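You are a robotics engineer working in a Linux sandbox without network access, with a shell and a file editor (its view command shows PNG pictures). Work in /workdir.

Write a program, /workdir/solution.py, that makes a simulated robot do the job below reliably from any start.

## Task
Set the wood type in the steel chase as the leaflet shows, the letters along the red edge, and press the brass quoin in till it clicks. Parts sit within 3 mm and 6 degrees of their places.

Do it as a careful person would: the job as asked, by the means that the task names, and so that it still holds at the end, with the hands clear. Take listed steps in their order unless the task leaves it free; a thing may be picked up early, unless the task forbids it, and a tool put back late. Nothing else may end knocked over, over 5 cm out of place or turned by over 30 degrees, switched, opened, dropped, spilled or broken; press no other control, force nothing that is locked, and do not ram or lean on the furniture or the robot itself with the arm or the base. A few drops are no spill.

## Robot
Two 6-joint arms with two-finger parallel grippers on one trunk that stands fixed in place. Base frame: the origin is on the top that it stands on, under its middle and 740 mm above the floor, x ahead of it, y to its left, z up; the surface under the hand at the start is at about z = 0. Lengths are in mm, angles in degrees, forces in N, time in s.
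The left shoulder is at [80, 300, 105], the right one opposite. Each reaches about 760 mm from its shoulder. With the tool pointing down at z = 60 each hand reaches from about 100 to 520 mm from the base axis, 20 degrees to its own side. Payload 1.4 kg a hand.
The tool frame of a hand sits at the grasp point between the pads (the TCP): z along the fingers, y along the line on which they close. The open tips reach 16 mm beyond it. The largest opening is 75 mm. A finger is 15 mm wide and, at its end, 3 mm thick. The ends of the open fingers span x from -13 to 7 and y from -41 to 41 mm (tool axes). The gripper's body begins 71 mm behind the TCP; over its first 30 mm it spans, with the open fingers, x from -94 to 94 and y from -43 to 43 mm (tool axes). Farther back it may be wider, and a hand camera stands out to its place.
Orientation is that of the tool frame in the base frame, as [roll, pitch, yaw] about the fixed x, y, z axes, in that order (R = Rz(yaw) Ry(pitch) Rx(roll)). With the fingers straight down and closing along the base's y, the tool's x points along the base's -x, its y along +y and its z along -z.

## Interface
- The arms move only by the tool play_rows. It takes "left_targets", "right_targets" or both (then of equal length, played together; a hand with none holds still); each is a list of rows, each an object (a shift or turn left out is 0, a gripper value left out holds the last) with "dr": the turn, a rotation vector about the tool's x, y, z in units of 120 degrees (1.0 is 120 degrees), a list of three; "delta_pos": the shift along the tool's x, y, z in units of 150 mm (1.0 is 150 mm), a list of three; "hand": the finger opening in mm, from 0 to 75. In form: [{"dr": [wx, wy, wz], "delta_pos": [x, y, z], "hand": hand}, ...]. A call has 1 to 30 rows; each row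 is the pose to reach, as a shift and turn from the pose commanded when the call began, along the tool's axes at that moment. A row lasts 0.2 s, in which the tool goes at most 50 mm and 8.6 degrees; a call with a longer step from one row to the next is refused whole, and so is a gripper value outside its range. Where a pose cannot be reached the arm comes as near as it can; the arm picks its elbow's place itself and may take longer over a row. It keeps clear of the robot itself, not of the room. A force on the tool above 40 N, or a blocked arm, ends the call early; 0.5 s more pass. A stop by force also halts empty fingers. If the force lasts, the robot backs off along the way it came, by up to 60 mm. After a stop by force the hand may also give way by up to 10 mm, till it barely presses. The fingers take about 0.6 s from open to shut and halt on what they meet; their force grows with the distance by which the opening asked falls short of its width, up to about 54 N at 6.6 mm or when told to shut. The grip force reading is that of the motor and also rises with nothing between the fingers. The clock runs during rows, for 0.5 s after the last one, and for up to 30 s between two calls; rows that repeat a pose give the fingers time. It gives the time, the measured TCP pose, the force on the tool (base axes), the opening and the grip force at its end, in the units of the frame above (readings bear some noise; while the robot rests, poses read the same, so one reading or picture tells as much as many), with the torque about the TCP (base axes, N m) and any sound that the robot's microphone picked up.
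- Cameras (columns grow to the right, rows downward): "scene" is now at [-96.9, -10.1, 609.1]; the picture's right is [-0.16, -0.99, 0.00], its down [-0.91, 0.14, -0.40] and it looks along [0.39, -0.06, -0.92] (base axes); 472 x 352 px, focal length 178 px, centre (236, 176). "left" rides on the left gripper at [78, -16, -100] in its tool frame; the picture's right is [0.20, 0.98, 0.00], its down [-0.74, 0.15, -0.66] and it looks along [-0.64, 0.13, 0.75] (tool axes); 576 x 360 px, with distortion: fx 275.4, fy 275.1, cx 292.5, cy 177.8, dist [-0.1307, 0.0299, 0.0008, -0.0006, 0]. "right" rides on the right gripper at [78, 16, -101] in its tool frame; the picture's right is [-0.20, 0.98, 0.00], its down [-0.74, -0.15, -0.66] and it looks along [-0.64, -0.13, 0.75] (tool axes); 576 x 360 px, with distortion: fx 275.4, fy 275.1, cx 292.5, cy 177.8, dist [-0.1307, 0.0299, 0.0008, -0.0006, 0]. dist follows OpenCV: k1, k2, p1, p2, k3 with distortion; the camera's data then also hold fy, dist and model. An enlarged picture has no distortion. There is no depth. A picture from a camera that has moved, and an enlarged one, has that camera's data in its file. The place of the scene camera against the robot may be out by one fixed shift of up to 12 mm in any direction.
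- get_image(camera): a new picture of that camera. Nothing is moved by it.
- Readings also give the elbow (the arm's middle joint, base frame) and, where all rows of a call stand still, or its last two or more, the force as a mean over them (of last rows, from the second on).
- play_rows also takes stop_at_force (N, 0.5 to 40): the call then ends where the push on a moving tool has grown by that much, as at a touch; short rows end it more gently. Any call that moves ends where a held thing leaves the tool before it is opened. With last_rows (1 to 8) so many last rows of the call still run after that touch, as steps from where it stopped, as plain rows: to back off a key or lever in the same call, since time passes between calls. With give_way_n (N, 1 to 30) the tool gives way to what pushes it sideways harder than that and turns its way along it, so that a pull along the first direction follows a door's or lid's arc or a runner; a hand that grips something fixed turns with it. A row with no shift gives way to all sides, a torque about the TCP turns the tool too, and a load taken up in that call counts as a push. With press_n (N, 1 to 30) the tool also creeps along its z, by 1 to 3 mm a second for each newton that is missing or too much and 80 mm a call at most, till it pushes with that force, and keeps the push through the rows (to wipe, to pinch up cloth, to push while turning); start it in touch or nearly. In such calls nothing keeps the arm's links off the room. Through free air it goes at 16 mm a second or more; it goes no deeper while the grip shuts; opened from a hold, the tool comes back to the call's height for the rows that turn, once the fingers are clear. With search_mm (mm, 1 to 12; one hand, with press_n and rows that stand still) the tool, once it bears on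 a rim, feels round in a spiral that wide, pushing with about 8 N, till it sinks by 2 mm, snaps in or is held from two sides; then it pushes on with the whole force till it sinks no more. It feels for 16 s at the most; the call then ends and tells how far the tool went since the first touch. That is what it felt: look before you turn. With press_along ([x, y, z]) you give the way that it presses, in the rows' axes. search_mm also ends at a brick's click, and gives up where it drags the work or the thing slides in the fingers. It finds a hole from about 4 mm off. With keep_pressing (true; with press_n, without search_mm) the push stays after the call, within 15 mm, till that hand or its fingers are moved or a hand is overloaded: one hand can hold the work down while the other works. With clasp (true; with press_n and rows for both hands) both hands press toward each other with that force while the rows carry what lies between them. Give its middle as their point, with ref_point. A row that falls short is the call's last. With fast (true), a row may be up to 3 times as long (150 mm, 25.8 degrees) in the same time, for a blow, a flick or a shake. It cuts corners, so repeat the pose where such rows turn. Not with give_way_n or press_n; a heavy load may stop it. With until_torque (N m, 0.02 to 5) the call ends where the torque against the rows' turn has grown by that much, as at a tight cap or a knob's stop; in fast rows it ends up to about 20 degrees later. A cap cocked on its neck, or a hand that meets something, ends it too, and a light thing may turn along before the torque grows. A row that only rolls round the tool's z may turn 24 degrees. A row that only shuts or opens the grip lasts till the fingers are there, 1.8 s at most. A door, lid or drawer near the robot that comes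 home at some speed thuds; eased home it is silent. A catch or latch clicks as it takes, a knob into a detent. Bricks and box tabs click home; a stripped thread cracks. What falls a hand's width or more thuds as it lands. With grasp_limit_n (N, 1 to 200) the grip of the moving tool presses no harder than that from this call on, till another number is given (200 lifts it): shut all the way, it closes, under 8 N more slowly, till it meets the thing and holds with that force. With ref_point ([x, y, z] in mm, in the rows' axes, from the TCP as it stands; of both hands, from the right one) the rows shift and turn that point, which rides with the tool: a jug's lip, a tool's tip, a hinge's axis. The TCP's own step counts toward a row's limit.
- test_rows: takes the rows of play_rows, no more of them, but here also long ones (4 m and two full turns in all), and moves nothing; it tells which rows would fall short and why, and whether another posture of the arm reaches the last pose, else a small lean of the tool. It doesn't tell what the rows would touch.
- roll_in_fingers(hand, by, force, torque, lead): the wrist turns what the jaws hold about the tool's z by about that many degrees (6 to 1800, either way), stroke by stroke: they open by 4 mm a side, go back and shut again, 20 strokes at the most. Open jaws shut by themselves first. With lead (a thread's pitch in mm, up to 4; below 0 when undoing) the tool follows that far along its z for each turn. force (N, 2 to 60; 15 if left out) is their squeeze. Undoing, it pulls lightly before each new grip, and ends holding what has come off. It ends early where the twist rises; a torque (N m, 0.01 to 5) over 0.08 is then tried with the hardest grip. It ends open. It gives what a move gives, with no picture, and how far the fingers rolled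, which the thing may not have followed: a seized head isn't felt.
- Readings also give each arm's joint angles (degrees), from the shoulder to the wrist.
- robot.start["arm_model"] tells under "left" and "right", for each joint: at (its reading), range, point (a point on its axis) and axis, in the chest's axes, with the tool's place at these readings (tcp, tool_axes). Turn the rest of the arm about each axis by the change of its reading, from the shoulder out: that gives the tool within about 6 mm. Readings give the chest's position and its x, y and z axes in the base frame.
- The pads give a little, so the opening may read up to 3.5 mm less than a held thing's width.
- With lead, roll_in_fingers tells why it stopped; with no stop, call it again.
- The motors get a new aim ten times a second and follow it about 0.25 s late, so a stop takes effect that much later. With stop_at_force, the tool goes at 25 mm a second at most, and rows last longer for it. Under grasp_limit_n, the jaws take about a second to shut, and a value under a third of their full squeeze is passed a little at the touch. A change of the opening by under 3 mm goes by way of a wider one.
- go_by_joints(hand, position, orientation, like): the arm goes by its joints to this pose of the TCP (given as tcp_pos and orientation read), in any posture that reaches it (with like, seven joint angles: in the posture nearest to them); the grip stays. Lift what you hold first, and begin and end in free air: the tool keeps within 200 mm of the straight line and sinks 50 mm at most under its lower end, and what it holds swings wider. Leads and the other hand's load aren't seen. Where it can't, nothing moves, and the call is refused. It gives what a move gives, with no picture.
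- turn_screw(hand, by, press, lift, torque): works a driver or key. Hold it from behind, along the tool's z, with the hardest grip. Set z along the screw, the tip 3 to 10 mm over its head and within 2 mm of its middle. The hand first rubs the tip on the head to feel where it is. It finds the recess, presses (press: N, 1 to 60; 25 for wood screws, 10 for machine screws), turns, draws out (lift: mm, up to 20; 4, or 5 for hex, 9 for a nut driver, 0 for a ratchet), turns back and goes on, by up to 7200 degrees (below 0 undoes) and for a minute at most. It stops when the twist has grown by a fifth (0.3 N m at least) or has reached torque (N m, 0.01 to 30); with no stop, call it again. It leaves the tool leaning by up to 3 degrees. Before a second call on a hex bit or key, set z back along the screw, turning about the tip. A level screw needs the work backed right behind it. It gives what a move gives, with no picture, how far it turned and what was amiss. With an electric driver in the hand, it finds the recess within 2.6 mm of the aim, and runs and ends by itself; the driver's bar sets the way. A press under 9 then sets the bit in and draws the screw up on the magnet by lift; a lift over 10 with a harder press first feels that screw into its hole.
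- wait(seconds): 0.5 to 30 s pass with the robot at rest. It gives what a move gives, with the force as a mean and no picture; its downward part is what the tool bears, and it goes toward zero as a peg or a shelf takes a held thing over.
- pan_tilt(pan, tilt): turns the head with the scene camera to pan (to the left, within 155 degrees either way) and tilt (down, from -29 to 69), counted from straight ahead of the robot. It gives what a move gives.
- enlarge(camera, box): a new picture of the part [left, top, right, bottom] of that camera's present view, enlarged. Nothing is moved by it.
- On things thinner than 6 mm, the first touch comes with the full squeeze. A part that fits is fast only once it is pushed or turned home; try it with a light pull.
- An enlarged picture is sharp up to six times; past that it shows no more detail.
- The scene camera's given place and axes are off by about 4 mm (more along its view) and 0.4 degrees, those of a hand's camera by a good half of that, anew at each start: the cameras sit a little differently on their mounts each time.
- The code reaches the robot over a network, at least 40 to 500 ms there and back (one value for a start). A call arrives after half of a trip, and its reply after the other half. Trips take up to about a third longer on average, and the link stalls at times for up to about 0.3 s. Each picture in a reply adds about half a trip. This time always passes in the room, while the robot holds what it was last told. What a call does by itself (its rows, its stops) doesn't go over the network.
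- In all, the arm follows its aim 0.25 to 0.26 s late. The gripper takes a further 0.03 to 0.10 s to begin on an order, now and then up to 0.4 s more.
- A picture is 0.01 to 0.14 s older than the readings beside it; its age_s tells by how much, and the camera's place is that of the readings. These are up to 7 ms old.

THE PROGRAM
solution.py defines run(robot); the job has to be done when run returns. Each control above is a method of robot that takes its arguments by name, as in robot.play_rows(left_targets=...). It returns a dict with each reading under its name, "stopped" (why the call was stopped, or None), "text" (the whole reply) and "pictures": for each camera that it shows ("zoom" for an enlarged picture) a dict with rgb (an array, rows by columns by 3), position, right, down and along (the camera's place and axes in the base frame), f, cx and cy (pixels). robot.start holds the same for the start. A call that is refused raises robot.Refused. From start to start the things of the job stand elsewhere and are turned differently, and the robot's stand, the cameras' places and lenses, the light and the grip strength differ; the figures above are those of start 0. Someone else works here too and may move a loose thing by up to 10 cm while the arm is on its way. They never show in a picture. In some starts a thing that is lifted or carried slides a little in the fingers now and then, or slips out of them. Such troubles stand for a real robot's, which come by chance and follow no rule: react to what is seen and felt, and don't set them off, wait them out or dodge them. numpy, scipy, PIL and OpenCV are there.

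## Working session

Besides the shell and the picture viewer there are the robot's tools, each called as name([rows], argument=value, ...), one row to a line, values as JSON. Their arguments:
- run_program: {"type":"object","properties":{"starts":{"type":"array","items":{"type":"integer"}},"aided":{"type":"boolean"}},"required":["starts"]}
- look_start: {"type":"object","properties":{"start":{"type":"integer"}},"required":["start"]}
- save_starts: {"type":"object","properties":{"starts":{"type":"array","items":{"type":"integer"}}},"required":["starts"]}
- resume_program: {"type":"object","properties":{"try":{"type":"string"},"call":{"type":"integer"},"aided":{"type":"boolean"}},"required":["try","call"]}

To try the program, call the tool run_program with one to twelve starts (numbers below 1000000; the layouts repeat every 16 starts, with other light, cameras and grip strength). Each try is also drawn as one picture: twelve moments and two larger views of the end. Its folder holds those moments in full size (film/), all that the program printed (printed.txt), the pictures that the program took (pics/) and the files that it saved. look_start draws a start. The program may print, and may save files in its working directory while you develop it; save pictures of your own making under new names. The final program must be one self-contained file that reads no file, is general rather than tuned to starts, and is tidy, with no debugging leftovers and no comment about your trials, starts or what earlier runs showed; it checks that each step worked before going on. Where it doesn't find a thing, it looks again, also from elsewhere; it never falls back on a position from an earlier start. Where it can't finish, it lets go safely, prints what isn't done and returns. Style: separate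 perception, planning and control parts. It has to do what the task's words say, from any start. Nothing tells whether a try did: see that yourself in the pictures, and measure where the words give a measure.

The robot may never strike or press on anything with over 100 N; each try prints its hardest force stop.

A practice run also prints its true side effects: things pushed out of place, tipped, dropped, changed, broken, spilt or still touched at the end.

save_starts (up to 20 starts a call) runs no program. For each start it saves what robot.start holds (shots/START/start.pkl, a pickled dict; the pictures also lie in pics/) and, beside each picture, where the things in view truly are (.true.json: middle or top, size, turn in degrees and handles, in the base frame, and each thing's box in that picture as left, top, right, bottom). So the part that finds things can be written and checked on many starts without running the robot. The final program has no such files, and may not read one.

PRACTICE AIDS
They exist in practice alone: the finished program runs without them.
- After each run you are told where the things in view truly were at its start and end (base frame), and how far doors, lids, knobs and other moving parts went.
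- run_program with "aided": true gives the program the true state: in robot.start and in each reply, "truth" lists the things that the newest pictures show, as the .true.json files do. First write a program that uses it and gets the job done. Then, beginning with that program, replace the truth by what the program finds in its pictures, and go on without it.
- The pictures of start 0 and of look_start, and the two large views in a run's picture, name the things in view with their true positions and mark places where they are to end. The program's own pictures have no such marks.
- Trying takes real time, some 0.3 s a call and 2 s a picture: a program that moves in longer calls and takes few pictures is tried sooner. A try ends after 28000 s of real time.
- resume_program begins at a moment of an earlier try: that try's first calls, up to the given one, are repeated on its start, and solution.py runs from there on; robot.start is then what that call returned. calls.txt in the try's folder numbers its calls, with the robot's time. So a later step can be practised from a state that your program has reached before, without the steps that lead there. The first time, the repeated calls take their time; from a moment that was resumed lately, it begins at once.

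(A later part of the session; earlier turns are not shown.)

```bash
cd /workdir; cat src/p3_things.py src/p4_scene.py
```

```text
# ======================================================================================
# Perception: finding things and measuring their poses
# ======================================================================================

LEVEL = 20      # the height at which top views show things where they are


@dataclass(eq=False)
class Thing:
    """A thing where it was last seen."""
    kind: Kind
    pose: np.ndarray
    score: float = 0.0      # how well it matched its picture, up to 1

    @property
    def middle(self):
        return apply(self.pose, self.kind.middle)

    @property
    def corners(self):
        return apply(self.pose, box_corners(self.kind.low, self.kind.high))

    @property
    def tilt(self):
        return math.degrees(math.acos(np.clip(self.pose[2, 2], -1, 1)))

    def distance(self, points):
        """How far points lie outside it; below 0 inside."""
        local = apply(inverse(self.pose), points)
        beyond = np.array([np.maximum(low - local, local - high) for low, high in self.kind.solids])
        return (norm(np.maximum(beyond, 0), axis=-1) + np.minimum(beyond.max(-1), 0)).min(0)


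@dataclass
class Ground:
    """What parts rest on: the table, the mat, and level things on it."""
    mat: Mat
    supports: list = field(default_factory=list)

    def height(self, points):
        heights = np.where(self.mat.inset(points) > 0, MAT_TOP, 0.0)
        if self.supports and self.supports[0].distance(points).min() < 40:
            for thing in self.supports:
                local = apply(inverse(thing.pose), points)[..., :2]
                for low, high in thing.kind.solids:
                    over = ((local > low[:2] + 1) & (local < high[:2] - 1)).all(-1)
                    heights = np.maximum(heights, over * (thing.pose[2, 3] + high[2] + RELIEF * thing.kind.is_block))
        return heights

    def slopes_near(self, spot, reach):
        """The directions in which a part near this spot may lean."""
        if self.supports and self.supports[0].distance(spot * [1, 1, 0] + MAT_TOP * EZ) < reach - 8:
            return [sign * axis for sign in (1, -1) for axis in self.supports[0].pose[:3, :2].T]
        return self.mat.borders_near(spot, reach)

    def underside(self, kind, pose):
        """The outline of the face that a thing lies on, and which of its points are corners."""
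        axis = np.abs(pose[2, :3]).argmax()
        corners = box_corners(kind.low, kind.high - EZ * RELIEF * (kind.is_block and axis != 2))
        face = corners[corners[:, axis] == corners[(corners @ pose[2, :3]).argmin(), axis]][[0, 1, 3, 2]]
        shares = np.arange(0, 1, 1 / 160)[:, None, None]
        outline = (face + shares * (np.roll(face, -1, 0) - face)).transpose(1, 0, 2).reshape(-1, 3)
        return apply(pose, outline), np.arange(len(outline)) % 160 == 0

    def rested(self, kind, pose):
        """The pose raised or lowered till the thing touches the ground."""
        outline, _ = self.underside(kind, pose)
        return shifted(pose, EZ * (self.height(outline) - outline[:, 2]).max())

    def settled(self, kind, pose):
        """The pose tipped till the thing's middle can sink no lower, and whether its ground is uneven."""
        for _ in range(3):
            outline, corner = self.underside(kind, pose)
            heights, middle = self.height(outline), apply(pose, kind.middle)
            if np.ptp(heights) == 0:
                up = pose[:3, np.abs(pose[2, :3]).argmax()]
                rotation = turn_onto(up * np.sign(up[2]), EZ) @ pose[:3, :3]
                return self.rested(kind, pose_of(middle - rotation @ kind.middle, rotation)), False
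            used = corner | (heights != np.roll(heights, 1)) | (heights != np.roll(heights, -1))
            levers = np.c_[np.ones(used.sum()), (outline[used] - middle)[:, :2]]
            rise, along_x, along_y = linprog([1, 0, 0], -levers, (outline[:, 2] - heights)[used],
                                             bounds=[(None, None), (-0.3, 0.3), (-0.3, 0.3)]).x
            rotation = turn(np.degrees([along_y, -along_x, 0])) @ pose[:3, :3]
            pose = pose_of(middle + rise * EZ - rotation @ kind.middle, rotation)
            if math.hypot(along_x, along_y) < 0.02:
                break
        return pose, True


def is_behind(eye, points, low, high):
    """Which points lie behind a box as seen from the eye."""
    ways = points - eye
    shares = (np.array([low, high])[:, None] - eye) / np.where(ways == 0, 1e-9, ways)
    return shares.min(0).max(-1) < np.minimum(shares.max(0).min(-1), 1 - 0.7 / norm(ways, axis=-1))


def unhidden(view, points, others):
    """Which points none of these things hides."""
    seen = np.ones(len(points), bool)
    for other in others:
        if norm(other.middle - points.mean(0)) < other.kind.width / 2 + np.ptp(points, axis=0).max() / 2 + 45:
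            for low, high in other.kind.solids:
                seen &= ~is_behind(apply(inverse(other.pose), view.eye), apply(inverse(other.pose), points), low, high)
    return seen


def edges_in(view, kind, pose, others=()):
    """The edges of a thing that face the eye and that no other thing hides."""
    edges = kind.edges.at(pose)
    turned_to = edges.facing(view.eye).max(1) > np.where(edges.inked, 0.25, 0.04)
    return edges.only(turned_to & unhidden(view, edges.points, others))


def edge_pixels(view, edges):
    """Where edges lie in the picture, and their normals; on a glyph these point out of the ink."""
    pixels = view.project(edges.points)
    along = unit(view.project(edges.points + 0.1 * edges.tangents) - pixels)
    return pixels, along[:, ::-1] * [-1, 1]


def find_edges(view, edges, reach):
    """For each edge point: how many pixels along its normal the picture's edge lies, and its strength."""
    pixels, normals = edge_pixels(view, edges)
    count = math.ceil(4 * reach) + 4
    offsets = np.arange(-count, count + 1) / 2
    track = pixels[:, None] + offsets[:, None] * normals[:, None]
    tones = sample(view.tones, track)
    steps = tones[:, 2:] - tones[:, :-2]
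    strength = np.where(edges.inked[:, None], np.maximum(steps[..., 0], 0), norm(steps, axis=2))
    inner = strength[:, 2:-2]
    peaks = (inner >= strength[:, 1:-3]) & (inner >= strength[:, 3:-1])
    merit = peaks * inner / (inner + 0.08) * np.exp(-(offsets[3:-3] / reach) ** 2 / 2)
    rows, best = np.arange(len(pixels))[:, None], merit.argmax(1)[:, None]
    colours = sample(view.colours, track)[rows, best + np.arange(7)]
    change = colours[:, -1] - colours[:, 0]
    shares = ((colours - colours[:, :1]) * change[:, None]).sum(2) / ((change ** 2).sum(1, keepdims=True) + 1e-3)
    found = offsets[best[:, 0] + 3] + np.clip((0.5 - shares).sum(1) / 2, -1, 1)
    strength = (peaks * inner)[rows, best][:, 0] * view.shows(pixels + found[:, None] * normals)
    return found, strength / (strength + 0.03), pixels, normals


def fit(view, kind, pose, doubts, reach=2.5, others=(), ground=None):
    """Fits a pose to the picture. It is held to the given one within doubts (mm, degrees, or their
    information matrix), or to one of rest where a ground is given. reach is the search in mm."""
    expected, scale = pose, view.scale(pose[:3, 3])
    for width in np.maximum(reach * scale * np.array([1, 0.8, 0.6, 0.45, 0.3, 0.2, 0.15]), 1):
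        edges = edges_in(view, kind, pose, others)
        if len(edges.points) < 10:
            break
        found, weights, pixels, normals = find_edges(view, edges, width)
        gradient = np.stack([((view.project(edges.points + 0.1 * axis) - pixels) * normals).sum(1) * 10
                             for axis in np.eye(3)], 1)
        slope = np.c_[gradient, np.radians(np.cross(edges.points - pose[:3, 3], gradient))]
        if ground:
            expected, uneven = ground.settled(kind, pose)
            lean = 0.6 if kind.is_block else 0.25
            doubts = [3, 3, 0.3, lean, lean, 5] if uneven else [3, 3, 0.05, 0.1, 0.1, 5]
        prior, step = doubts if np.ndim(doubts) == 2 else spread(doubts), np.zeros(6)
        for _ in range(3):
            weighted = slope.T * weights / (1 + ((found - slope @ step) / (0.7 * width)) ** 2) ** 2
            step = np.linalg.solve(weighted @ slope + prior, weighted @ found + prior @ step_between(pose, expected))
        pose = nudged(pose, step)
    return Thing(kind, pose, match(view, kind, pose, others))


def fit_resting(view, kind, pose, ground, others=(), reach=2.5):
    """Fits a thing that lies still."""
    return fit(view, kind, ground.settled(kind, pose)[0], None, reach, others, ground)


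def glyph_match(view, kind, pose, others=()):
    """Correlation of the glyph with the picture, and the share of the face that it rests on."""
    points, ink = kind.face
    eye = apply(inverse(pose), view.eye)
    if unit(eye - EZ * kind.height)[2] < 0.2:
        return 0.0, 0.0
    behind = points + (points - eye) * RELIEF / (eye[2] - kind.height)
    world = apply(pose, points)
    pixels = view.project(world)
    used = ((np.abs(behind[..., :2]) < kind.high[:2] - 0.5).all(2) | (ink > 0.5)) & view.shows(pixels)
    used &= unhidden(view, world.reshape(-1, 3), others).reshape(used.shape)
    if used.mean() < 0.3:
        return 0.0, 0.0
    ink = cv2.GaussianBlur(ink, (0, 0), 1.6 / view.scale(pose[:3, 3]))[used]
    warmth = sample(view.tones[..., 0], pixels)[used]
    ink, warmth = ink - ink.mean(), warmth - warmth.mean()
    return -np.mean(ink * warmth) / (ink.std() + 1e-3) / math.hypot(warmth.std(), 0.035), used.mean()


def body_match(view, kind, pose, others):
    """The share of a thing's outline that is filled with its colour."""
    high = np.r_[kind.high[:2], kind.body]
    raster = np.array(list(itertools.product(*(np.linspace(a + 1.2, b - 1.2, n)
                                               for a, b, n in zip(kind.low, high, (12, 4, 4))))))
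    points = apply(pose, raster)
    pixels = view.project(points)[None]
    shown = view.shows(pixels[0]) & unhidden(view, points, others)
    warmth, _, purple = sample(view.tones, pixels)[0][shown].T
    if kind is STRIP:
        fitting = (purple + 0.06 * warmth > 0) & (warmth > 0.1) & (purple < 0.25)
    elif kind is QUOIN:
        fitting = (purple + 0.2 * warmth < 0.02) & (warmth > -0.2)
    else:
        fitting = (warmth > -0.2) & ((purple > -0.26) & (purple < 0.25) | (kind is CHASE))
        if kind.is_block and np.sum(warmth > 0.3) < 0.12 * len(warmth):
            return 0.0
    return min(fitting.mean() / 0.9, 1) if shown.mean() > 0.25 else 0.0


def match(view, kind, pose, others=()):
    """How well a pose explains the picture: near 1 for the right one, under 0.5 for most others."""
    edges = edges_in(view, kind, pose, others)
    edges = edges.only(~edges.inked & view.shows(view.project(edges.points)))
    if len(edges.points) < 15:
        return 0.0
    tolerance = max(1.0, 0.5 * view.scale(pose[:3, 3]))
    found, weights, _, _ = find_edges(view, edges, 1.5 * tolerance)
    score = np.average(weights * np.exp(-(found / tolerance) ** 2 / 2), weights=np.where(edges.facing(view.eye).min(1) > 0, 0.4, 1))
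    if kind.is_block:
        glyph, share = glyph_match(view, kind, pose, others)
        score = 0.3 * score + 0.7 * glyph if share else 0.8 * score
    return score * body_match(view, kind, pose, others) ** 2


class Finder:
    """Tries out poses of things about a spot of a top view."""

    STEP = 2        # pixels between the places tried
    BORDER = 110

    def __init__(self, top, ground):
        self.top, self.ground = top, ground
        off_mat = cv2.dilate((~top.blue).astype(np.uint8), np.ones((3, 3))) * top.clear
        across, down = (cv2.Sobel(top.tones, cv2.CV_32F, dx, 1 - dx, scale=1 / 8) * off_mat[..., None] for dx in (1, 0))
        xx, yy, xy = (across ** 2).sum(2), (down ** 2).sum(2), (across * down).sum(2)
        plain = self._responses(np.sqrt(xx + yy), np.arctan2(2 * xy, xx - yy) / 2, 8, 0.025)
        inked = self._responses(np.hypot(across[..., 0], down[..., 0]), np.arctan2(down[..., 0], across[..., 0]), 16, 0.04)
        self.responses = np.pad(np.array(plain + inked), [(0, 0)] + [(self.BORDER, self.BORDER)] * 2)

    def _responses(self, strength, angle, count, half):
        strength, bins = (strength ** 2 / (strength ** 2 + half ** 2)).astype(np.float32), np.round(angle * 8 / np.pi) % count
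        near = [cv2.dilate(strength * (bins == k), np.ones((3, 3)))[::self.STEP, ::self.STEP] for k in range(count)]
        wide = [np.maximum(near[k], 0.75 * np.maximum(near[k - 1], near[(k + 1) % count])) for k in range(count)]
        return [cv2.GaussianBlur(each, (0, 0), 0.6) - 0.25 * np.mean(near, 0) for each in wide]

    def slide(self, kind, pose, reach):
        """The best merit of a pose shifted sideways by up to reach, and that pose."""
        edges = edges_in(self.top, kind, pose)
        edges = edges.only(slice(None, None, len(edges.points) // 110 + 1))
        pixels, normals = edge_pixels(self.top, edges)
        bins = np.round(np.arctan2(normals[:, 1], normals[:, 0]) * 8 / np.pi).astype(int)
        mm = self.STEP / self.top.scale(EZ * LEVEL)
        half = round(reach / mm)
        windows = np.lib.stride_tricks.sliding_window_view(self.responses, (2 * half + 1,) * 2, (1, 2))
        columns, rows = np.clip(np.round(pixels / self.STEP).astype(int) + self.BORDER - half, 0, np.array(windows.shape[2:0:-1]) - 1).T
        merits = windows[np.where(edges.inked, 8 + bins % 16, bins % 8), rows, columns].mean(0)
        place = np.array(np.unravel_index(merits.argmax(), merits.shape))
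        return merits.max(), shifted(pose, np.r_[(half - place) * mm, 0])

    def stances(self, kind, spot, fallen):
        """The ways in which a thing may rest near a spot: flat, or leaning on an edge."""
        sides = [np.eye(3)]
        if fallen:
            sides = [turn(90 * axis) for axis in (EX, -EX, EY, -EY, 2 * EX)] if kind.is_block else [turn(90 * EX)]
        leans = [np.eye(3)]
        for outward in self.ground.slopes_near(spot, max(kind.width, kind.depth) / 2 + 14):
            leans += [turn(np.cross(EZ, outward) * angle) for angle in ((12, 21, 30) if kind.is_block else (5,))]
        step = 4 if not kind.is_block else 9 if kind is WORD else 12
        for side, lean, yaw in itertools.product(sides, leans, range(0, 180 if kind.reversible else 360, step)):
            rotation = lean @ turn(EZ * yaw) @ side
            yield pose_of(np.r_[spot[:2], 0] - rotation @ kind.middle, rotation)

    def guesses(self, kind, spot, fallen, count):
        """The most promising poses of a thing that covers this spot."""
        tried, heights = [], self.ground.height(spot + [[0, 0, 0], *(BALL[::3] * 12)])
        heights = [heights[0], heights.min()]
        for pose in self.stances(kind, spot, fallen):
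            lowest = (pose[2, :3] * np.array([kind.low, kind.high])).min(0).sum() + pose[2, 3]
            flat = np.abs(pose[2, :3]).max() > 0.999
            pose[2, 3] += heights[0 if flat else 1] - lowest
            tried.append(self.slide(kind, pose, max(16, kind.width * 0.45)))
        return [pose for _, pose in sorted(tried, key=lambda each: -each[0])[:count]]


def odd_spots(top, scene):
    """Which pixels of a top view may show a part: they stand out from the mat, the table or the chase."""
    places = top.on_level(np.dstack(np.meshgrid(*map(np.arange, top.size))), MAT_TOP)
    inset, (warmth, _, purple) = scene.mat.inset(places), np.moveaxis(top.tones, 2, 0)
    grey = np.uint8((np.abs(warmth) < 0.24) & (inset < -3) | ~top.clear)
    _, patches, sizes, _ = cv2.connectedComponentsWithStats(cv2.morphologyEx(grey, cv2.MORPH_OPEN, np.ones((5, 5))))
    robot = cv2.dilate(np.uint8((patches > 0) & (sizes[patches, cv2.CC_STAT_AREA] > 2000)), np.ones((11, 11))) > 0
    table = (inset < -4) & ~robot & (warmth > 0.25)
    warm_near = cv2.blur(np.float32((warmth > 0.3) & (purple < 0.25) & (inset > 1.5)), (31, 31)) > 0.08
    odd = (inset > 1.5) & ~top.blue & warm_near & (purple < 0.25)
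    if table.sum() > 500:
        departure = norm((top.tones - np.median(top.tones[table], 0)) / [0.22, 0.2, 0.07], axis=2)
        sharp = norm(cv2.morphologyEx(top.tones, cv2.MORPH_GRADIENT, np.ones((3, 3))), axis=2) > 0.1
        near_sharp = cv2.dilate(np.uint8(sharp & (inset < -4) & ~robot), np.ones((13, 13))) > 0
        odd |= (inset < -2.5) & (departure > 1) & near_sharp & ~robot & (places[..., 0] < scene.leaflet_foot - 6)
    if scene.chase:
        odd &= (scene.chase.distance(places) > 8) | (warmth > 0.3)
    return cv2.morphologyEx(np.uint8(odd & top.clear), cv2.MORPH_OPEN, np.ones((3, 3)))


def identify(finder, view, spot, kinds, others):
    """The thing that best explains what lies at a spot."""
    found = []
    for fallen in (False, True):
        for kind in kinds:
            found += [fit_resting(view, kind, pose, finder.ground, others) for pose in finder.guesses(kind, spot, fallen, 2)]
        best = max(found, key=lambda thing: thing.score)
        if not 0.2 < best.score < 0.62:
            break
    return best


def find_parts(top, view, scene):
    """Adds the parts in a top view that aren't known yet; they are measured in the view it was made of."""
    odd, scale, finder, found = odd_spots(top, scene), top.scale(EZ * LEVEL), None, []

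    def strike_out(points, margin):
        hull = cv2.convexHull(np.clip(top.project(points), -9000, 9000).astype(np.int32))
        cv2.fillConvexPoly(odd, hull, 0)
        cv2.polylines(odd, [hull], True, 0, round(2 * margin * scale))

    for part in scene.loose + scene.placed:
        strike_out(part.corners, 5)
    for _ in range(30):
        mass = cv2.GaussianBlur(odd.astype(np.float32), (0, 0), 6 * scale)
        if mass.max() < 0.17 or not scene.unset_kinds:
            break
        finder = finder or Finder(top, scene.ground)
        spot = top.on_level(np.unravel_index(mass.argmax(), mass.shape)[::-1], LEVEL)
        best = identify(finder, view, spot, scene.unset_kinds, scene.things)
        trace('seed', spot.round(), round(mass.max(), 2), best.kind.name, round(best.score, 2), best.middle.round(), round(best.tilt))
        if best.score > 0.4 and all(other.distance(best.middle) > 1 for other in scene.things):
            found.append(best)
            scene.loose.append(best)
            strike_out(best.corners, 5)
        strike_out(spot + 8 * BALL, 3)
    return found


def is_gone(view, part, others):
    """Whether the view plainly shows that a part isn't where it was."""
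    shown = view.shows(view.project(part.corners)) & (part.corners @ view.pose[:3, 2] > view.eye @ view.pose[:3, 2])
    if not shown.all() or view.scale(part.middle) < 0.9 or unit(view.eye - part.middle)[2] < 0.6:
        return False
    return fit(view, part.kind, part.pose, [2, 2, 1, 2, 2, 3], 2.5, others).score < min(0.3, 0.6 * part.score)


def find_chase(top):
    """The chase, found by its red edge."""
    red = np.uint8((top.tones[..., 2] > 0.3) & top.clear)
    found = []
    for outline in cv2.findContours(red, cv2.RETR_EXTERNAL, cv2.CHAIN_APPROX_NONE)[0]:
        middle, sides, angle = cv2.minAreaRect(top.on_level(outline[:, 0], MAT_TOP + WALL)[:, :2].astype(np.float32))
        if max(sides) > 100:
            for yaw in angle + 90 * (sides[1] > sides[0]) + np.array([0, 180]):
                pose = pose_of([*middle, MAT_TOP], turn(EZ * yaw)) @ pose_of(-EY * (OPENING[1] / 2 + 5.5))
                found.append(fit(top, CHASE, pose, [20, 20, 0.01, 0.01, 0.01, 20], 3))
    return max((chase for chase in found if chase.score > 0.45), key=lambda chase: chase.score, default=None)
@dataclass
class Scene:
    """All that is known of the table."""
    mat: Mat
    chase: Thing = None
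    loose: list = field(default_factory=list)       # parts that lie about
    placed: list = field(default_factory=list)      # parts that are set, in the forme's order

    @property
    def things(self):
        return [self.chase, *self.loose, *self.placed] if self.chase else self.loose

    @property
    def ground(self):
        return Ground(self.mat, [self.chase, *self.placed] if self.chase else [])

    @property
    def leaflet_foot(self):
        return self.mat.pose[0, 3] + MAT_SIZE[0] / 2 + LEAFLET_GAP

    @property
    def unset_kinds(self):
        return list(dict.fromkeys(PARTS[len(self.placed):]))

    @property
    def missing(self):
        """The kinds of the parts that are neither set nor known to lie anywhere."""
        return list((Counter(PARTS) - Counter(part.kind for part in self.loose + self.placed)).elements())

    def around(self, thing):
        return [other for other in self.things if other is not thing]

    def move_chase(self, chase):
        """Takes in a new pose of the chase; the type in it goes along."""
        for part in self.placed:
            part.pose = chase.pose @ inverse(self.chase.pose) @ part.pose
        self.chase = chase

    def review(self, top, view):
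        """Forgets the parts that have left this view, and finds those that are new in it."""
        self.loose = [part for part in self.loose if not is_gone(view, part, self.around(part))]
        return find_parts(top, view, self)


def anchor(view, scene, expected, doubt):
    """Shifts a located view by whole grid cells till the scene shows where it is known to be, weighed
    against the expected place of its eye and that one's covariance. Tells whether it is beyond doubt."""
    if np.trace(doubt) < 2.5 ** 2 and norm((view.eye - expected)[:2]) < 3.5:
        return True
    cells, scale = 5, 0.5
    middle = view.on_level(view.size * [0.5, 0.35], MAT_TOP)[:2].clip(view.eye[:2] - 200, view.eye[:2] + 200)
    top = top_view([view], middle - 160, middle + 160, MAT_TOP, scale)
    step = round(GRID * scale)
    drawn = np.full(top.size[::-1] + 2 * cells * step, -1, np.float32)
    outlines = [(scene.mat.corners, 1)]
    for points, value in outlines + [(thing.corners, -1) for thing in scene.things]:
        pixels = np.round(top.project(points)).astype(np.int32) + cells * step
        cv2.fillConvexPoly(drawn, cv2.convexHull(pixels), value)
    seen = np.float32(np.where(top.blue, 1, -1) * top.clear)
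    agreement = cv2.matchTemplate(drawn, seen, cv2.TM_CCORR)[::step, ::step].ravel()
    shifts = GRID * np.array(list(itertools.product(range(cells, -cells - 1, -1), repeat=2))) @ scene.mat.pose[:3, :2].T
    misses = (view.eye + shifts - expected)[:, :2]
    surprise = ((misses @ np.linalg.inv(2 * doubt + 4 * np.eye(2))) * misses).sum(1)
    merits = agreement / 40 - surprise / 2
    view.pose = shifted(view.pose, shifts[merits.argmax()])
    return np.diff(np.sort(merits)[-2:])[0] > 4
```

```bash
cd /workdir; cat src/p5_kinematics.py src/p6_plans.py
```

```text
# ======================================================================================
# Planning: the arm's kinematics
# ======================================================================================

JOINTS = [0, 1, 3, 4, 5, 6]     # of the seven that are reported, the third never moves


class Trouble(Exception):
    """A step didn't go as planned."""


class Kinematics:
    """A base turn, three parallel joints, and a wrist whose two axes cross."""

    def __init__(self, model, chest):
        self.home_angles = np.array(model["at"])[JOINTS]
        self.limits = np.array(model["range"])[JOINTS]
        self.points = apply(chest, np.array(model["point"])[JOINTS])
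        self.axes = unit(np.array(model["axis"])[JOINTS] @ chest[:3, :3].T)
        tool_axes = Rotation.from_matrix(np.array(model["tool_axes"]).T).as_matrix()
        self.home = chest @ pose_of(model["tcp"], tool_axes)
        self.wrist = self.points[5] + self.axes[5] * ((self.points[4] - self.points[5]) @ self.axes[5])

    def chain(self, angles):
        """The tool's pose, and each joint's point and axis."""
        moved, points, axes = np.eye(4), [], []
        for point, axis, angle in zip(self.points, self.axes, angles - self.home_angles):
            points.append(apply(moved, point))
            axes.append(moved[:3, :3] @ axis)
            rotation = turn(axis * angle)
            moved = moved @ pose_of(point - rotation @ point, rotation)
        return moved @ self.home, np.array(points), np.array(axes)

    def forward(self, angles):
        return self.chain(angles)[0]

    def bones(self, angles):
        """The arm and its hand as rods with round ends: start, end, radius."""
        tool, (base, shoulder, elbow, bend, sway, _), axes = self.chain(angles)
        over = unit(np.cross(bend - elbow, axes[2]))
        hand = apply(tool, [[-44, 0, -165], [-44, 0, -105], [70, 0, -108], [-62, -30, -88], [-62, 30, -88],
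                            [-12, -44, -55], [-12, 44, -55], [0, -40, 8], [0, 40, 8]])
        return [(base * [1, 1, 0], base * [1, 1, 0] + 60 * EZ, 42), (shoulder, shoulder, 50), (shoulder, elbow, 42),
                (elbow, elbow + 50 * over + 0.25 * (bend - elbow), 52), (elbow + 45 * over, bend, 42),
                (bend, sway, 46), (hand[0], hand[1], 42), (hand[1], hand[2], 30), (hand[3], hand[4], 32),
                (hand[5], hand[6], 24), (hand[5], hand[7], 12), (hand[6], hand[8], 12)]

    def balls(self, angles):
        """The same as a string of balls: centre, radius, and whether it is one of the outer links."""
        return np.array([[*(start + (end - start) * share), radius, 3 <= index <= 6]
                         for index, (start, end, radius) in enumerate(self.bones(angles))
                         for share in np.linspace(0, 1, int(norm(end - start) / 45) + 2)])

    def solve(self, tool):
        """The elbow-up joint angles for a tool pose, limits aside; None beyond the arm's length."""
        (base, shoulder, elbow, bend, _, _), (up, side, _, _, sway, roll) = self.points, self.axes
        motion = tool @ inverse(self.home)
        wrist = apply(motion, self.wrist)
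        heading = angle_about(up, self.wrist - base, wrist - base)
        back = turn(-up * heading)
        wrist, rest = base + back @ (wrist - base), back @ motion[:3, :3]
        level = np.cross(sway, side)
        sideways = np.clip(side @ rest @ roll, -1, 1)
        swayed = side * sideways + level * np.sign(level @ roll) * math.sqrt(1 - sideways ** 2)
        swing, pitch = angle_about(sway, roll, swayed), angle_about(side, swayed, rest @ roll)
        spin = angle_about(roll, side, turn(-sway * swing) @ turn(-side * pitch) @ rest @ side)
        reach = wrist - turn(side * pitch) @ (self.wrist - bend) - shoulder
        upper, lower = elbow - shoulder, bend - elbow
        cosine = (reach @ reach - upper @ upper - lower @ lower) / (2 * norm(upper) * norm(lower))
        if abs(cosine) > 1:
            return None
        fold = math.degrees(math.acos(cosine)) - angle_about(side, upper, lower)
        lift = angle_about(side, upper + turn(side * fold) @ lower, reach)
        angles = self.home_angles + [heading, lift, fold, pitch - lift - fold, swing, spin]
        return (angles + 180) % 360 - 180

    def room(self, angles):
        """Degrees left to the nearest joint limit, or to an arm too straight or folded to be steady."""
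        if angles is None:
            return -180
        return min((angles - self.limits[:, 0]).min(), (self.limits[:, 1] - angles).min(),
                   angles[2] - 22, 170 - angles[2])

    def sweep(self, start, end):
        """Joint angles, a row apart, of a swing in which the tool's height changes evenly."""
        heights = self.forward(start)[2, 3], self.forward(end)[2, 3]
        probes = [self.forward(start + (end - start) * k / 8) for k in range(9)]
        rates = np.max([gap_between(a, b) for a, b in zip(probes, probes[1:])], 0) * 8
        count = math.ceil(max(rates[0] / 36, rates[1] / 6.3, 1))
        path = []
        for share in np.interp(np.arange(1, count + 3), [0, 2, count, count + 2], [0, 1 / count, 1 - 1 / count, 1]) \
                if count > 2 else np.arange(1, count + 1) / count:
            angles = start + (end - start) * share
            tool = self.forward(angles)
            tool[2, 3] = heights[0] + (heights[1] - heights[0]) * share
            level = self.solve(tool)
            path.append(angles if level is None else level)
        return path
# ======================================================================================
# Planning: where the arms may go, and how each part gets to its place
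# ======================================================================================

CARRY = 46          # height of a carried part's underside over the table
HOVER = 45          # how far back from a grasp the hand stops to look
STEEPEST = 38       # the most that the hand leans near the table
SET_TIPS = 11       # height of the fingertips on a part that is to be set: they clear the chase


@dataclass
class Slot:
    """A place in the forme; its pose is in the chase's frame."""
    kind: Kind
    row: int
    pose: np.ndarray
    ends_row: bool


def forme_slots():
    slots, far = [], OPENING[1] / 2
    for index, row in enumerate(FORME):
        left = -OPENING[0] / 2
        for count, kind in enumerate(row, 1):
            slots.append(Slot(kind, index, pose_of([left + kind.width / 2, far - kind.depth / 2, FLOOR]), count == len(row)))
            left += kind.width
        far -= row[0].depth
    return slots


@dataclass
class Grasp:
    """A hold on a part: the tool's pose in the part's frame, and the width between the fingers."""
    arm: "Arm"
    pose: np.ndarray
    width: float
    opening: float = 0.0    # of the fingers on their way in and out
    cost: float = 0.0


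@dataclass
class Move:
    """A grasp, and where the part is put down for another one; None where it goes into the chase."""
    grasp: Grasp
    rest: np.ndarray
    cost: float


@lru_cache
def hand_points(opening):
    """Points all over the fingers and the underside of the hand."""
    points = [np.array(list(itertools.product(np.linspace(-94, 94, 16), np.linspace(-48, 48, 9), [-71, -125])))]
    levels, backs, thicks = np.array(FINGER[::-1]).T
    for z in np.r_[np.arange(TIP, -20, -4), -28, -37, -46, -60]:
        back, thick = np.interp(z, levels, backs), np.interp(z, levels, thicks)
        xs = np.linspace(back, FINGER_FRONT, round((FINGER_FRONT - back) / 6) + 1)
        ys = np.outer([1, -1], [opening / 2, opening / 2 + thick]).ravel()
        points.append(np.array(list(itertools.product(xs, ys, [z]))))
    return np.vstack(points)


def lean_of(tool):
    return math.degrees(math.acos(np.clip(-tool[2, 2], -1, 1)))


def backed(tool, distance):
    return shifted(tool, -distance * tool[:3, 2])


def hover_over(tool):
    return shifted(backed(tool, HOVER / 2), EZ * HOVER / 2)


class Space:
    """A map of how high things stand, widened by margins."""

    LOW, SHAPE, CELL = np.array([-300, -900]), (600, 900), 2.0
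    MARGINS = (2, 6, 12)

    def __init__(self, scene, arms, without=None):
        self.scene, self.arms = scene, arms
        heights = np.zeros(self.SHAPE, np.float32)
        solids = [apply(scene.mat.pose, box_corners([*-MAT_SIZE / 2, 0], [*MAT_SIZE / 2, 0]))]
        solids += [apply(thing.pose, box_corners(*solid)) for thing in scene.around(without) for solid in thing.kind.solids]
        solids += [box_corners(*solid) for solid in STAND]
        for points in sorted(solids, key=lambda points: points[:, 2].max()):
            cells = np.round(16 * (points[:, 1::-1] - self.LOW[::-1]) / self.CELL).astype(np.int32)
            cv2.fillConvexPoly(heights, cv2.convexHull(cells), points[:, 2].max(), shift=4)
        x = self.LOW[0] + self.CELL * np.arange(self.SHAPE[0])
        foot = scene.mat.pose[0, 3] + MAT_SIZE[0] / 2 + LEAFLET_GAP
        heights = np.maximum(heights, np.float32((x - foot) * LEAFLET_SLOPE)[:, None])
        self.maps = [cv2.dilate(heights, cv2.getStructuringElement(cv2.MORPH_ELLIPSE, (margin + 1,) * 2)) + min(margin, 7)
                     for margin in self.MARGINS]

    def margin(self, points):
        """The widest of the margins that all these points keep; 0 for none."""
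        rows, columns = np.clip(np.round((points[:, :2] - self.LOW) / self.CELL), 0, np.subtract(self.SHAPE, 1)).astype(int).T
        kept = [margin for margin, heights in zip(self.MARGINS, self.maps) if (points[:, 2] > heights[rows, columns]).all()]
        return max(kept, default=0)

    def pose_cost(self, arm, tool, opening, carried=None):
        """How awkward a pose of the tool is; infinite where it can't be taken."""
        if arm.kinematics.room(arm.kinematics.solve(tool)) < -8:
            return math.inf
        hand = hand_points(round(opening))
        if carried is not None:
            hand = np.vstack([hand, carried])
        margin = self.margin(apply(tool, hand))
        if not margin:
            return math.inf
        angles = arm.solve(tool)
        room = arm.kinematics.room(angles)
        if room < 3:
            return math.inf
        own = apply(arm.kinematics.forward(angles), hand) - arm.kinematics.points[0] * [1, 1, 0]
        to_base = norm(own[own[:, 2] < 170, :2], axis=1).min(initial=999) - BASE_RADIUS
        balls = arm.kinematics.balls(angles)
        links = apply(tool @ inverse(arm.kinematics.forward(angles)), balls[balls[:, 4] > 0, :3])
        skin = (links[:, None] + BALL * balls[balls[:, 4] > 0, 3, None, None]).reshape(-1, 3)
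        others = np.vstack([other.kinematics.balls(other.park_angles) for other in self.arms if other is not arm])
        to_other = (norm(balls[:, None, :3] - others[:, :3], axis=2) - balls[:, None, 3] - others[:, 3]).min()
        if to_base < 6 or to_other < 10 or not self.margin(skin):
            return math.inf
        reach = norm(tool[:2, 3] - arm.kinematics.points[0, :2])
        return (3 / margin + 6 / room + 6 / to_base + (lean_of(tool) / 40) ** 2 + (max(reach - 400, 0) / 110) ** 2)

    def route(self, arm, target, opening, carried=None):
        """Joint angles along a free way to a pose: straight, over the top, or drawn in to the base."""
        start, end = arm.angles, arm.angles_for(target)
        ends = arm.pose, target
        base = arm.kinematics.points[0]

        def drawn_in(tool, height):
            heading = unit((tool[:3, 3] - base) * [1, 1, 0])
            upright = turn_onto(tool[:3, 2], -EZ) @ tool[:3, :3]
            return pose_of(base * [1, 1, 0] + 270 * heading + height * EZ, upright)

        detours = [[], *([shifted(tool, EZ * rise) for tool in ends] for rise in (25, 60)),
                   [drawn_in(ends[0], 110)], [drawn_in(ends[1], 110)], [drawn_in(tool, 110) for tool in ends],
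                   [shifted(ends[0], EZ * 40), *(drawn_in(tool, 150) for tool in ends), shifted(ends[1], EZ * 40)]]
        for limit in (2.5, math.inf):
            for detour in detours:
                stops = [start, *map(arm.solve, detour), end]
                if any(arm.kinematics.room(angles) < 1 for angles in stops[1:-1]):
                    continue
                path = [angles for a, b in zip(stops, stops[1:]) for angles in arm.kinematics.sweep(a, b)]
                costs = [self.pose_cost(arm, arm.pose_at(angles), opening if row > 2 else max(opening, arm.opening), carried)
                         for row, angles in enumerate(path)]
                if max(costs[1:], default=0) < min(limit + max(costs[0], costs[-1]), math.inf):
                    return path
        raise Trouble(f"the {arm.side} arm has no free way")


def tool_axes(closing, approach):
    return np.array([np.cross(closing, approach), closing, approach]).T


def setting_grasps(arm, kind):
    """The holds by which an arm sets a part: across its depth, with the fingers clear of its left neighbour."""
    facing = 1 if arm.side == "right" else -1
    if kind.is_block:
        offset = max((13.5 if facing > 0 else 8) - kind.width / 2, 0)
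    else:
        offset = 10 * facing        # so that the hand's camera sees one end
    pose = pose_of([offset, 0, SET_TIPS + 4 * (kind is QUOIN) + TIP], tool_axes(-EY * facing, -EZ))
    poses = [pose, pose_of(rotation=turn(EZ * 180)) @ pose] if kind.reversible else [pose]
    return [Grasp(arm, pose, kind.depth) for pose in poses]


def moving_grasps(arm, part):
    """Holds about a part's middle, across either of its level sides, with the hand upright or leaning."""
    kind = part.kind
    upward = np.abs(part.pose[2, :3]).argmax()
    down = -np.eye(3)[upward] * np.sign(part.pose[2, upward])
    sizes = kind.high - kind.low
    for axis, sign, lean in itertools.product(range(3), (1, -1), (0, -20, 20, -STEEPEST, STEEPEST)):
        if axis != upward and sizes[axis] < 60:
            closing = sign * np.eye(3)[axis]
            approach = turn(closing * lean) @ down
            tips = EZ * (kind.height if axis == 2 else kind.body) / 2 - approach * (1 + abs(lean) / 15)
            if not kind.is_block:
                tips = tips + 10 * np.cross(closing, down)
            yield Grasp(arm, pose_of(tips - TIP * approach, tool_axes(closing, approach)), sizes[axis])


def put_down_pose(kind, rest, grasp, mat):
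    """How a part is held as it is let go to fall into a pose of rest; None where it wouldn't."""
    tool = rest @ grasp
    excess = lean_of(tool) - STEEPEST
    if excess > 18:
        return None
    if excess > 0:
        rest = nudged(rest, np.r_[0, 0, 0, unit(np.cross(tool[:3, 2], -EZ)) * excess])
    return rested(kind, rest, mat)


class Planner:
    """Finds the fewest moves that bring a part to its slot."""

    def __init__(self, scene, arms, part, slot, barred=()):
        self.scene, self.arms, self.part, self.kind = scene, arms, part, part.kind
        self.space, self.barred = Space(scene, arms, part), barred
        self.setters = {}
        for arm in arms:
            tool = scene.chase.pose @ slot.pose @ setting_grasps(arm, self.kind)[0].pose
            cost = self.space.pose_cost(arm, shifted(tool, EZ * 40), self.kind.depth)
            if cost < math.inf:
                self.setters[arm] = 1.5 * cost
        self.onward = {}

    def priced(self, grasp, pose):
        """The grasp with its opening and cost for a part at this pose."""
        tool, best = pose @ grasp.pose, replace(grasp, cost=math.inf)
        if lean_of(tool) > STEEPEST + 8 or any(arm is grasp.arm and np.less(gap_between(tool, failed), (12, 12)).all()
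                                               for arm, failed in self.barred):
            return best
        for room, penalty in ((12, 0), (6, 1)):
            opening = grasp.width + room
            if best.cost > penalty + 1.5:
                cost = self.space.pose_cost(grasp.arm, tool, opening) + penalty
                if cost < best.cost:
                    best = replace(grasp, opening=opening, cost=cost)
        if best.cost < math.inf:
            best.cost += 0.3 * self.space.pose_cost(grasp.arm, hover_over(tool), best.opening)
        return best

    def direct(self, pose):
        moves = [Move(grasp, None, grasp.cost + cost) for arm, cost in self.setters.items()
                 for grasp in (self.priced(grasp, pose) for grasp in setting_grasps(arm, self.kind))]
        return min(moves, key=lambda move: move.cost, default=Move(None, None, math.inf))

    @cached_property
    def spots(self):
        """Free places on the mat, the handy ones first."""
        cells = np.array(list(itertools.product(range(-110, 111, 20), range(-360, 361, 20), [0])))
        cells = apply(self.scene.mat.pose, cells)
        radius = norm(self.kind.high[:2])
        free = np.min([thing.distance(cells + 8 * EZ) for thing in self.scene.around(self.part)], 0)
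        free = np.minimum(free, self.scene.mat.inset(cells) + 15) - radius
        merit = np.minimum(free, 55) - 0.12 * norm(cells - self.scene.chase.middle, axis=1) - 0.05 * norm(cells - self.part.middle, axis=1)
        spots = []
        for index in np.argsort(-merit):
            if free[index] > (12 if self.kind.is_block else -35) and all(norm(cells[index] - spot) > 55 for spot in spots):
                spots.append(cells[index])
        return spots[:14]

    def rests(self, upright):
        """Poses of rest at the free places."""
        sides = [np.eye(3)] + ([] if upright else [turn(90 * axis) for axis in (EX, -EX, EY, -EY)[:4 if self.kind.is_block else 2]])
        for spot, side, yaw in itertools.product(self.spots, sides, range(0, 360, 30)):
            rotation = turn(EZ * yaw) @ side
            lowest = (rotation[2] * np.array([self.kind.low, self.kind.high])).min(0).sum()
            yield pose_of(spot - rotation @ self.kind.middle * [1, 1, 0] - EZ * lowest, rotation)

    def best(self, pose, relays):
        """The cheapest first move of those that set the part after so many puttings down."""
        if not relays:
            return self.direct(pose)
        grasps = [self.priced(grasp, pose) for arm in self.arms for grasp in moving_grasps(arm, Thing(self.kind, pose))]
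        grasps = sorted((grasp for grasp in grasps if grasp.cost < math.inf), key=lambda grasp: grasp.cost)
        best, tried = Move(None, None, math.inf), 0
        for index, rest in enumerate(self.rests(relays == 1) if grasps else ()):
            fitting = [grasp for grasp in grasps if lean_of(rest @ grasp.pose) < STEEPEST + 18]
            tried += best.cost < math.inf
            if tried > (60 if pose is self.part.pose and relays == 1 else 0):
                break
            if not fitting or self.space.margin(shifted_up(Thing(self.kind, rest))) < 6:
                continue
            for grasp in fitting:
                if grasp.cost + self.onward.get((index, relays), 0) + 0.5 > best.cost:
                    break
                held = put_down_pose(self.kind, rest, grasp.pose, self.scene.mat)
                cost = grasp.cost + self.priced(grasp, held).cost
                if cost < best.cost:
                    if (index, relays) not in self.onward:
                        self.onward[index, relays] = self.best(rest, relays - 1).cost
                    cost += self.onward[index, relays]
                    if cost < best.cost:
                        best = Move(grasp, rest, cost)
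        return best

    def next_move(self):
        best = Move(None, None, math.inf)
        for relays in range(4 if self.setters else 0):
            if best.cost > 5 * relays + 2 and (relays < 2 or best.cost == math.inf):
                move = self.best(self.part.pose, relays)
                move.cost += 3 * relays
                best = min(best, move, key=lambda move: move.cost)
        if best.cost == math.inf:
            raise Trouble(f"no arm can take hold of the {self.kind.name}")
        return best


def shifted_up(thing):
    """Points all over a thing, raised so that the mat itself is no obstacle to them."""
    return apply(thing.pose, thing.kind.edges.points) + 8 * EZ
```

```bash
cd /workdir; cat src/p7_arm.py src/p8_eyes.py
```

```text
# ======================================================================================
# Control: one arm
# ======================================================================================

DEAD_BAND = np.array([0.28, 0.6, 0.6, 0.35, 0.33, 0.48])   # degrees that each joint trails by, at first


class ArmModel:
    """Learns from located pictures where the tool truly is at given joint readings."""

    PRIOR = [1] * 3 + [2.5] * 3 + [0.1, 0.2, 0.6, 0.6] + [13] * 3 + [0.7] * 2 + [0.5] * 3 + [0.3] * 3 + [0.12] * 6
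    SAG, PLAY = [0, 0, 1.2, 1.2], [-0.1, 0, 0, 0, -0.05, -0.1]
    NOISE = np.array([0.6, 0.6, 0.4, 0.12, 0.12, 0.15])

    def __init__(self, kinematics):
        self.kinematics = kinematics
        self.weights = np.r_[np.zeros(6), self.SAG, np.zeros(11), self.PLAY]
        self.doubt = np.diag(np.square(self.PRIOR))
        self.last_fix = None

    def _causes(self, angles, senses):
        """What offsets, sag, the base's seat, the camera's seat and play do to the tool."""
        tool, points, axes = self.kinematics.chain(angles)
        tcp = tool[:3, 3]
        joints = np.vstack([np.radians(np.cross(axes, tcp - points)).T, axes.T])
        wrist = points[5] + axes[5] * ((points[4] - points[5]) @ axes[5])
        masses = ((1.2, points[1:3].mean(0), 1), (1.0, points[2:4].mean(0), 2), (0.4, points[3], 2),
                  (0.7, wrist, 3), (0.7, wrist + 75 * tool[:3, 2], 5))
        torques = [sum(-9.81e-3 * mass * np.cross(at - points[j], EZ) @ axes[j]
                       for mass, at, link in masses if link >= j) for j in range(1, 5)]
        base_tilt = np.vstack([np.radians(np.cross([EX, EY], tcp - points[0])).T, np.eye(3, 2)])
        return np.hstack([joints, joints[:, 1:5] * torques, np.eye(6, 3), base_tilt,
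                          np.kron(np.eye(2), tool[:3, :3]), joints * senses])

    def error(self, angles, senses):
        """The step from the pose that is read to the true one."""
        step = self._causes(angles, senses) @ self.weights
        if self.last_fix:
            there, left_over = self.last_fix
            step = step + left_over * math.exp(-(norm(angles - there) / 30) ** 2)
        return step

    def error_doubt(self, angles, senses):
        causes = self._causes(angles, senses)
        return causes @ self.doubt @ causes.T + np.diag(self.NOISE ** 2)

    def learn(self, angles, senses, step, anchored):
        """Takes in a measured error; its x and y count only where the grid cell is beyond doubt."""
        used = slice(0 if anchored else 2, 6)
        causes = self._causes(angles, senses)
        gain = self.doubt @ causes[used].T @ np.linalg.inv(self.error_doubt(angles, senses)[used, used])
        self.weights = self.weights + gain @ (step - causes @ self.weights)[used]
        self.doubt = self.doubt - gain @ causes[used] @ self.doubt
        self.last_fix = angles, step - causes @ self.weights


class Arm:
    """Moves one hand to true poses, leading each joint by what its friction holds back."""

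    def __init__(self, robot, side):
        start = robot.start
        self.robot, self.side = robot, side
        chest = pose_of(start["chest position"], np.array(start["chest axes"]).T)
        self.kinematics = Kinematics(start["arm_model"][side], chest)
        self.model = ArmModel(self.kinematics)
        self.bias, self.band = np.zeros(6), DEAD_BAND
        self.senses = np.zeros(6)
        self._take(start)
        self.given_mount = inverse(self.reading) @ View(start["pictures"][side]).pose
        self.mount = self.given_mount
        self.command = None
        self.park_angles = self.angles
        self.held = None        # the part in the hand, with its pose in the tool's frame

    def _take(self, reply):
        rotation = Rotation.from_euler("xyz", reply[self.side + "_orientation"], degrees=True)
        self.reading = pose_of(reply[self.side + "_tcp_pos"], rotation.as_matrix())
        self.opening = reply[self.side + "_opening"]
        self.force = np.array(reply[self.side + "_ft_force"])
        self.reply = reply

    def _angles_of(self, reading):
        angles = self.kinematics.solve(reading)
        if angles is None:
            raise Trouble(f"a pose is out of the {self.side} arm's reach")
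        return angles

    @property
    def angles(self):
        return self._angles_of(self.reading)

    @property
    def pose(self):
        """Where the tool truly is, as well as is known."""
        return nudged(self.reading, self.model.error(self.angles, self.senses))

    def pose_at(self, angles):
        return nudged(self.kinematics.forward(angles), self.model.error(angles, self.senses))

    def solve(self, target, rounds=1):
        """The joint readings at which the tool truly is at the target; None out of reach."""
        angles = self.kinematics.solve(target)
        for _ in range(rounds):
            if angles is not None:
                angles = self.kinematics.solve(nudged(target, -self.model.error(angles, self.senses)))
        return angles

    def angles_for(self, target):
        angles = self.solve(target, 3)
        if angles is None:
            raise Trouble(f"a pose is out of the {self.side} arm's reach")
        return angles

    def sync(self):
        """Makes the robot's commanded pose known again, by sending it to where it is."""
        orientation = Rotation.from_matrix(self.reading[:3, :3]).as_euler("xyz", degrees=True)
        command = self.reading
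        try:
            self._take(self.robot.go_by_joints(hand=self.side, position=command[:3, 3].tolist(),
                                               orientation=orientation.tolist()))
        except self.robot.Refused:
            pass
        self.command = command

    def _rows(self, commands, opening=None):
        rows = []
        for command in commands:
            local = inverse(self.command) @ command
            rows.append({"delta_pos": (local[:3, 3] / 150).tolist(),
                         "dr": (turn_vector(local[:3, :3]) / 120).tolist()})
            if opening is not None:
                rows[-1]["hand"] = float(opening)
        return {self.side + "_targets": rows}

    def play(self, commands, opening=None, **options):
        """Plays commanded poses as they are; gives the reason where the robot stopped early."""
        for first in range(0, len(commands), 30):
            batch = commands[first:first + 30]
            try:
                self._take(self.robot.play_rows(**self._rows(batch, opening), **options))
            except self.robot.Refused as refusal:
                raise Trouble(f"a move was refused: {refusal}") from refusal
            self.command = batch[-1]
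            if self.reply["stopped"]:
                self.sync()
                return self.reply["stopped"]
        return None

    def run_joints(self, path, free=True, opening=None, **options):
        """Goes through joint angles; free of contact, it learns from what each joint falls short."""
        previous, commands = self.angles, []
        for angles in path:
            self.senses = np.clip(self.senses + (angles - previous) / 0.035, -1, 1)
            commands.append(self.kinematics.forward(angles + self.bias + self.senses * self.band))
            previous = angles
        stopped = self.play(commands + commands[-1:], opening, **options)
        if stopped:
            raise Trouble(f"the {self.side} arm was stopped: {stopped}")
        if free:
            short = np.clip(path[-1] - self.angles, -0.25, 0.25)
            self.bias = np.clip(self.bias + 0.55 * short, -DEAD_BAND, DEAD_BAND)
            self.band = np.clip(self.band + 0.15 * short * self.senses, 0.5 * DEAD_BAND, 1.6 * DEAD_BAND)

    def glide(self, *targets, pace=12, free=True, opening=None):
        """Goes in straight lines through true poses, at pace mm a row."""
        start, path = self.reading, []
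        for target in targets:
            end = self.kinematics.forward(self.angles_for(target))
            step = step_between(start, end)
            count = math.ceil(max(norm(step[:3]) / pace, norm(step[3:]) / min(pace / 2, 6), 1))
            path += [self._angles_of(nudged(start, step * k / count)) for k in range(1, count + 1)]
            start = end
        self.run_joints(path, free, opening)

    def settle(self, target, tolerance=0.4, pace=12):
        """Goes to a true pose and trims what is left."""
        self.glide(target, pace=pace)
        for _ in range(5):
            distance, angle = gap_between(self.pose, target)
            if distance < tolerance and angle < max(0.4, tolerance):
                break
            self.glide(target, pace=pace)

    def travel(self, target, opening=None):
        """Swings to a true pose by the joints, with the height changing evenly."""
        self.run_joints(self.kinematics.sweep(self.angles, self.angles_for(target)), opening=opening)

    def grip(self, opening, **options):
        self.play([self.command], opening, **options)

    def view(self, box=None):
        """A picture by this hand's camera, posed where the camera is thought to be."""
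        if box is None:
            view = View(self.robot.get_image(camera=self.side)["pictures"][self.side])
        else:
            view = View(self.robot.enlarge(camera=self.side, box=[int(b) for b in box])["pictures"]["zoom"])
        self.reading = view.pose @ inverse(self.given_mount)
        view.pose = self.pose @ self.mount
        return view

    def fix(self, camera, anchored):
        """Takes in where the camera truly was for its last picture."""
        self.model.learn(self.angles, self.senses, step_between(self.reading, camera @ inverse(self.mount)), anchored)
# ======================================================================================
# Control: taking pictures, and keeping the scene and the arms' models up to date
# ======================================================================================


class Eyes:
    """Looks through the hands' cameras."""

    def __init__(self, scene):
        self.scene = scene

    def hide_hand(self, arm, view, held=True):
        tool = view.pose @ inverse(arm.mount)
        for hull in hand_hulls(arm.opening):
            view.hide(apply(tool, hull))
        if held and arm.held:
            view.hide(apply(tool, arm.held.corners))

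    def look(self, arm):
        """A picture by the arm's camera; where the mat shows, the arm learns its true pose from it."""
        view = arm.view()
        self.hide_hand(arm, view)
        expected, doubt = view.eye.copy(), arm.model.error_doubt(arm.angles, arm.senses)[:2, :2]
        camera = locate_on_grid([view], self.scene.mat.pose)
        view.located = camera is not None
        if view.located:
            view.pose = camera
            arm.fix(view.pose if not (sure := anchor(view, self.scene, expected, doubt)) else view.pose, sure)
            trace('look', arm.side, (view.eye - expected).round(1), sure)
        else:
            trace('look', arm.side, 'not located')
        return view

    def zoom(self, arm, whole, points, held=True):
        """An enlarged picture of some points of the last view."""
        pixels = whole.project(points)
        size = np.minimum(max((np.ptp(pixels, axis=0) + 30) / whole.size) * whole.size, whole.size)
        size = np.maximum(size, whole.size / 4)
        corner = np.clip((pixels.min(0) + pixels.max(0) - size) / 2, 0, whole.size - size)
        view = arm.view([*corner, *(corner + size)])
        match_exposure([view], whole)
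        view.pose = whole.pose
        view.cast = whole.cast
        self.hide_hand(arm, view, held)
        return view

    def find_fingers(self, arm):
        """Measures how the camera sits on the hand, by the open fingers; they need a plain background."""
        whole = arm.view()
        tips = apply(arm.pose, box_corners([0, -50, 0], [10, 50, 32]))
        view = self.zoom(arm, whole, tips)
        view.pose = arm.given_mount
        mount = mount_from_fingers(view, arm.opening)
        if mount is not None:
            arm.mount = mount
        return mount is not None

    def measure(self, arm, whole, thing, reach=3):
        """A resting thing, fitted anew in an enlarged picture."""
        view = self.zoom(arm, whole, thing.corners)
        others = self.scene.around(thing)
        rough = fit_resting(whole, thing.kind, thing.pose, self.scene.mat, others, reach)
        return fit_resting(view, thing.kind, rough.pose, self.scene.mat, others, 1.2), view

    def measure_held(self, arm):
        """Fits the part in the fingers anew."""
        kind, grip = arm.held.kind, arm.held.pose
        whole = arm.view()
        tool = arm.pose
        self.hide_hand(arm, whole, held=False)
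        view = self.zoom(arm, whole, apply(tool, arm.held.corners), held=False)
        axes = np.kron(np.eye(2), tool[:3, :3])
        doubts = axes @ spread([4, 0.5, 4, 1, 8, 1]) @ axes.T
        rough = fit(whole, kind, tool @ grip, doubts, 3)
        seen = fit(view, kind, rough.pose, doubts, 1.2)
        trace('held', kind.name, round(seen.score, 2), step_between(grip, inverse(tool) @ seen.pose).round(1), arm.opening, pic=(view, [seen]))
        arm.held = Thing(kind, inverse(tool) @ seen.pose, seen.score)
```

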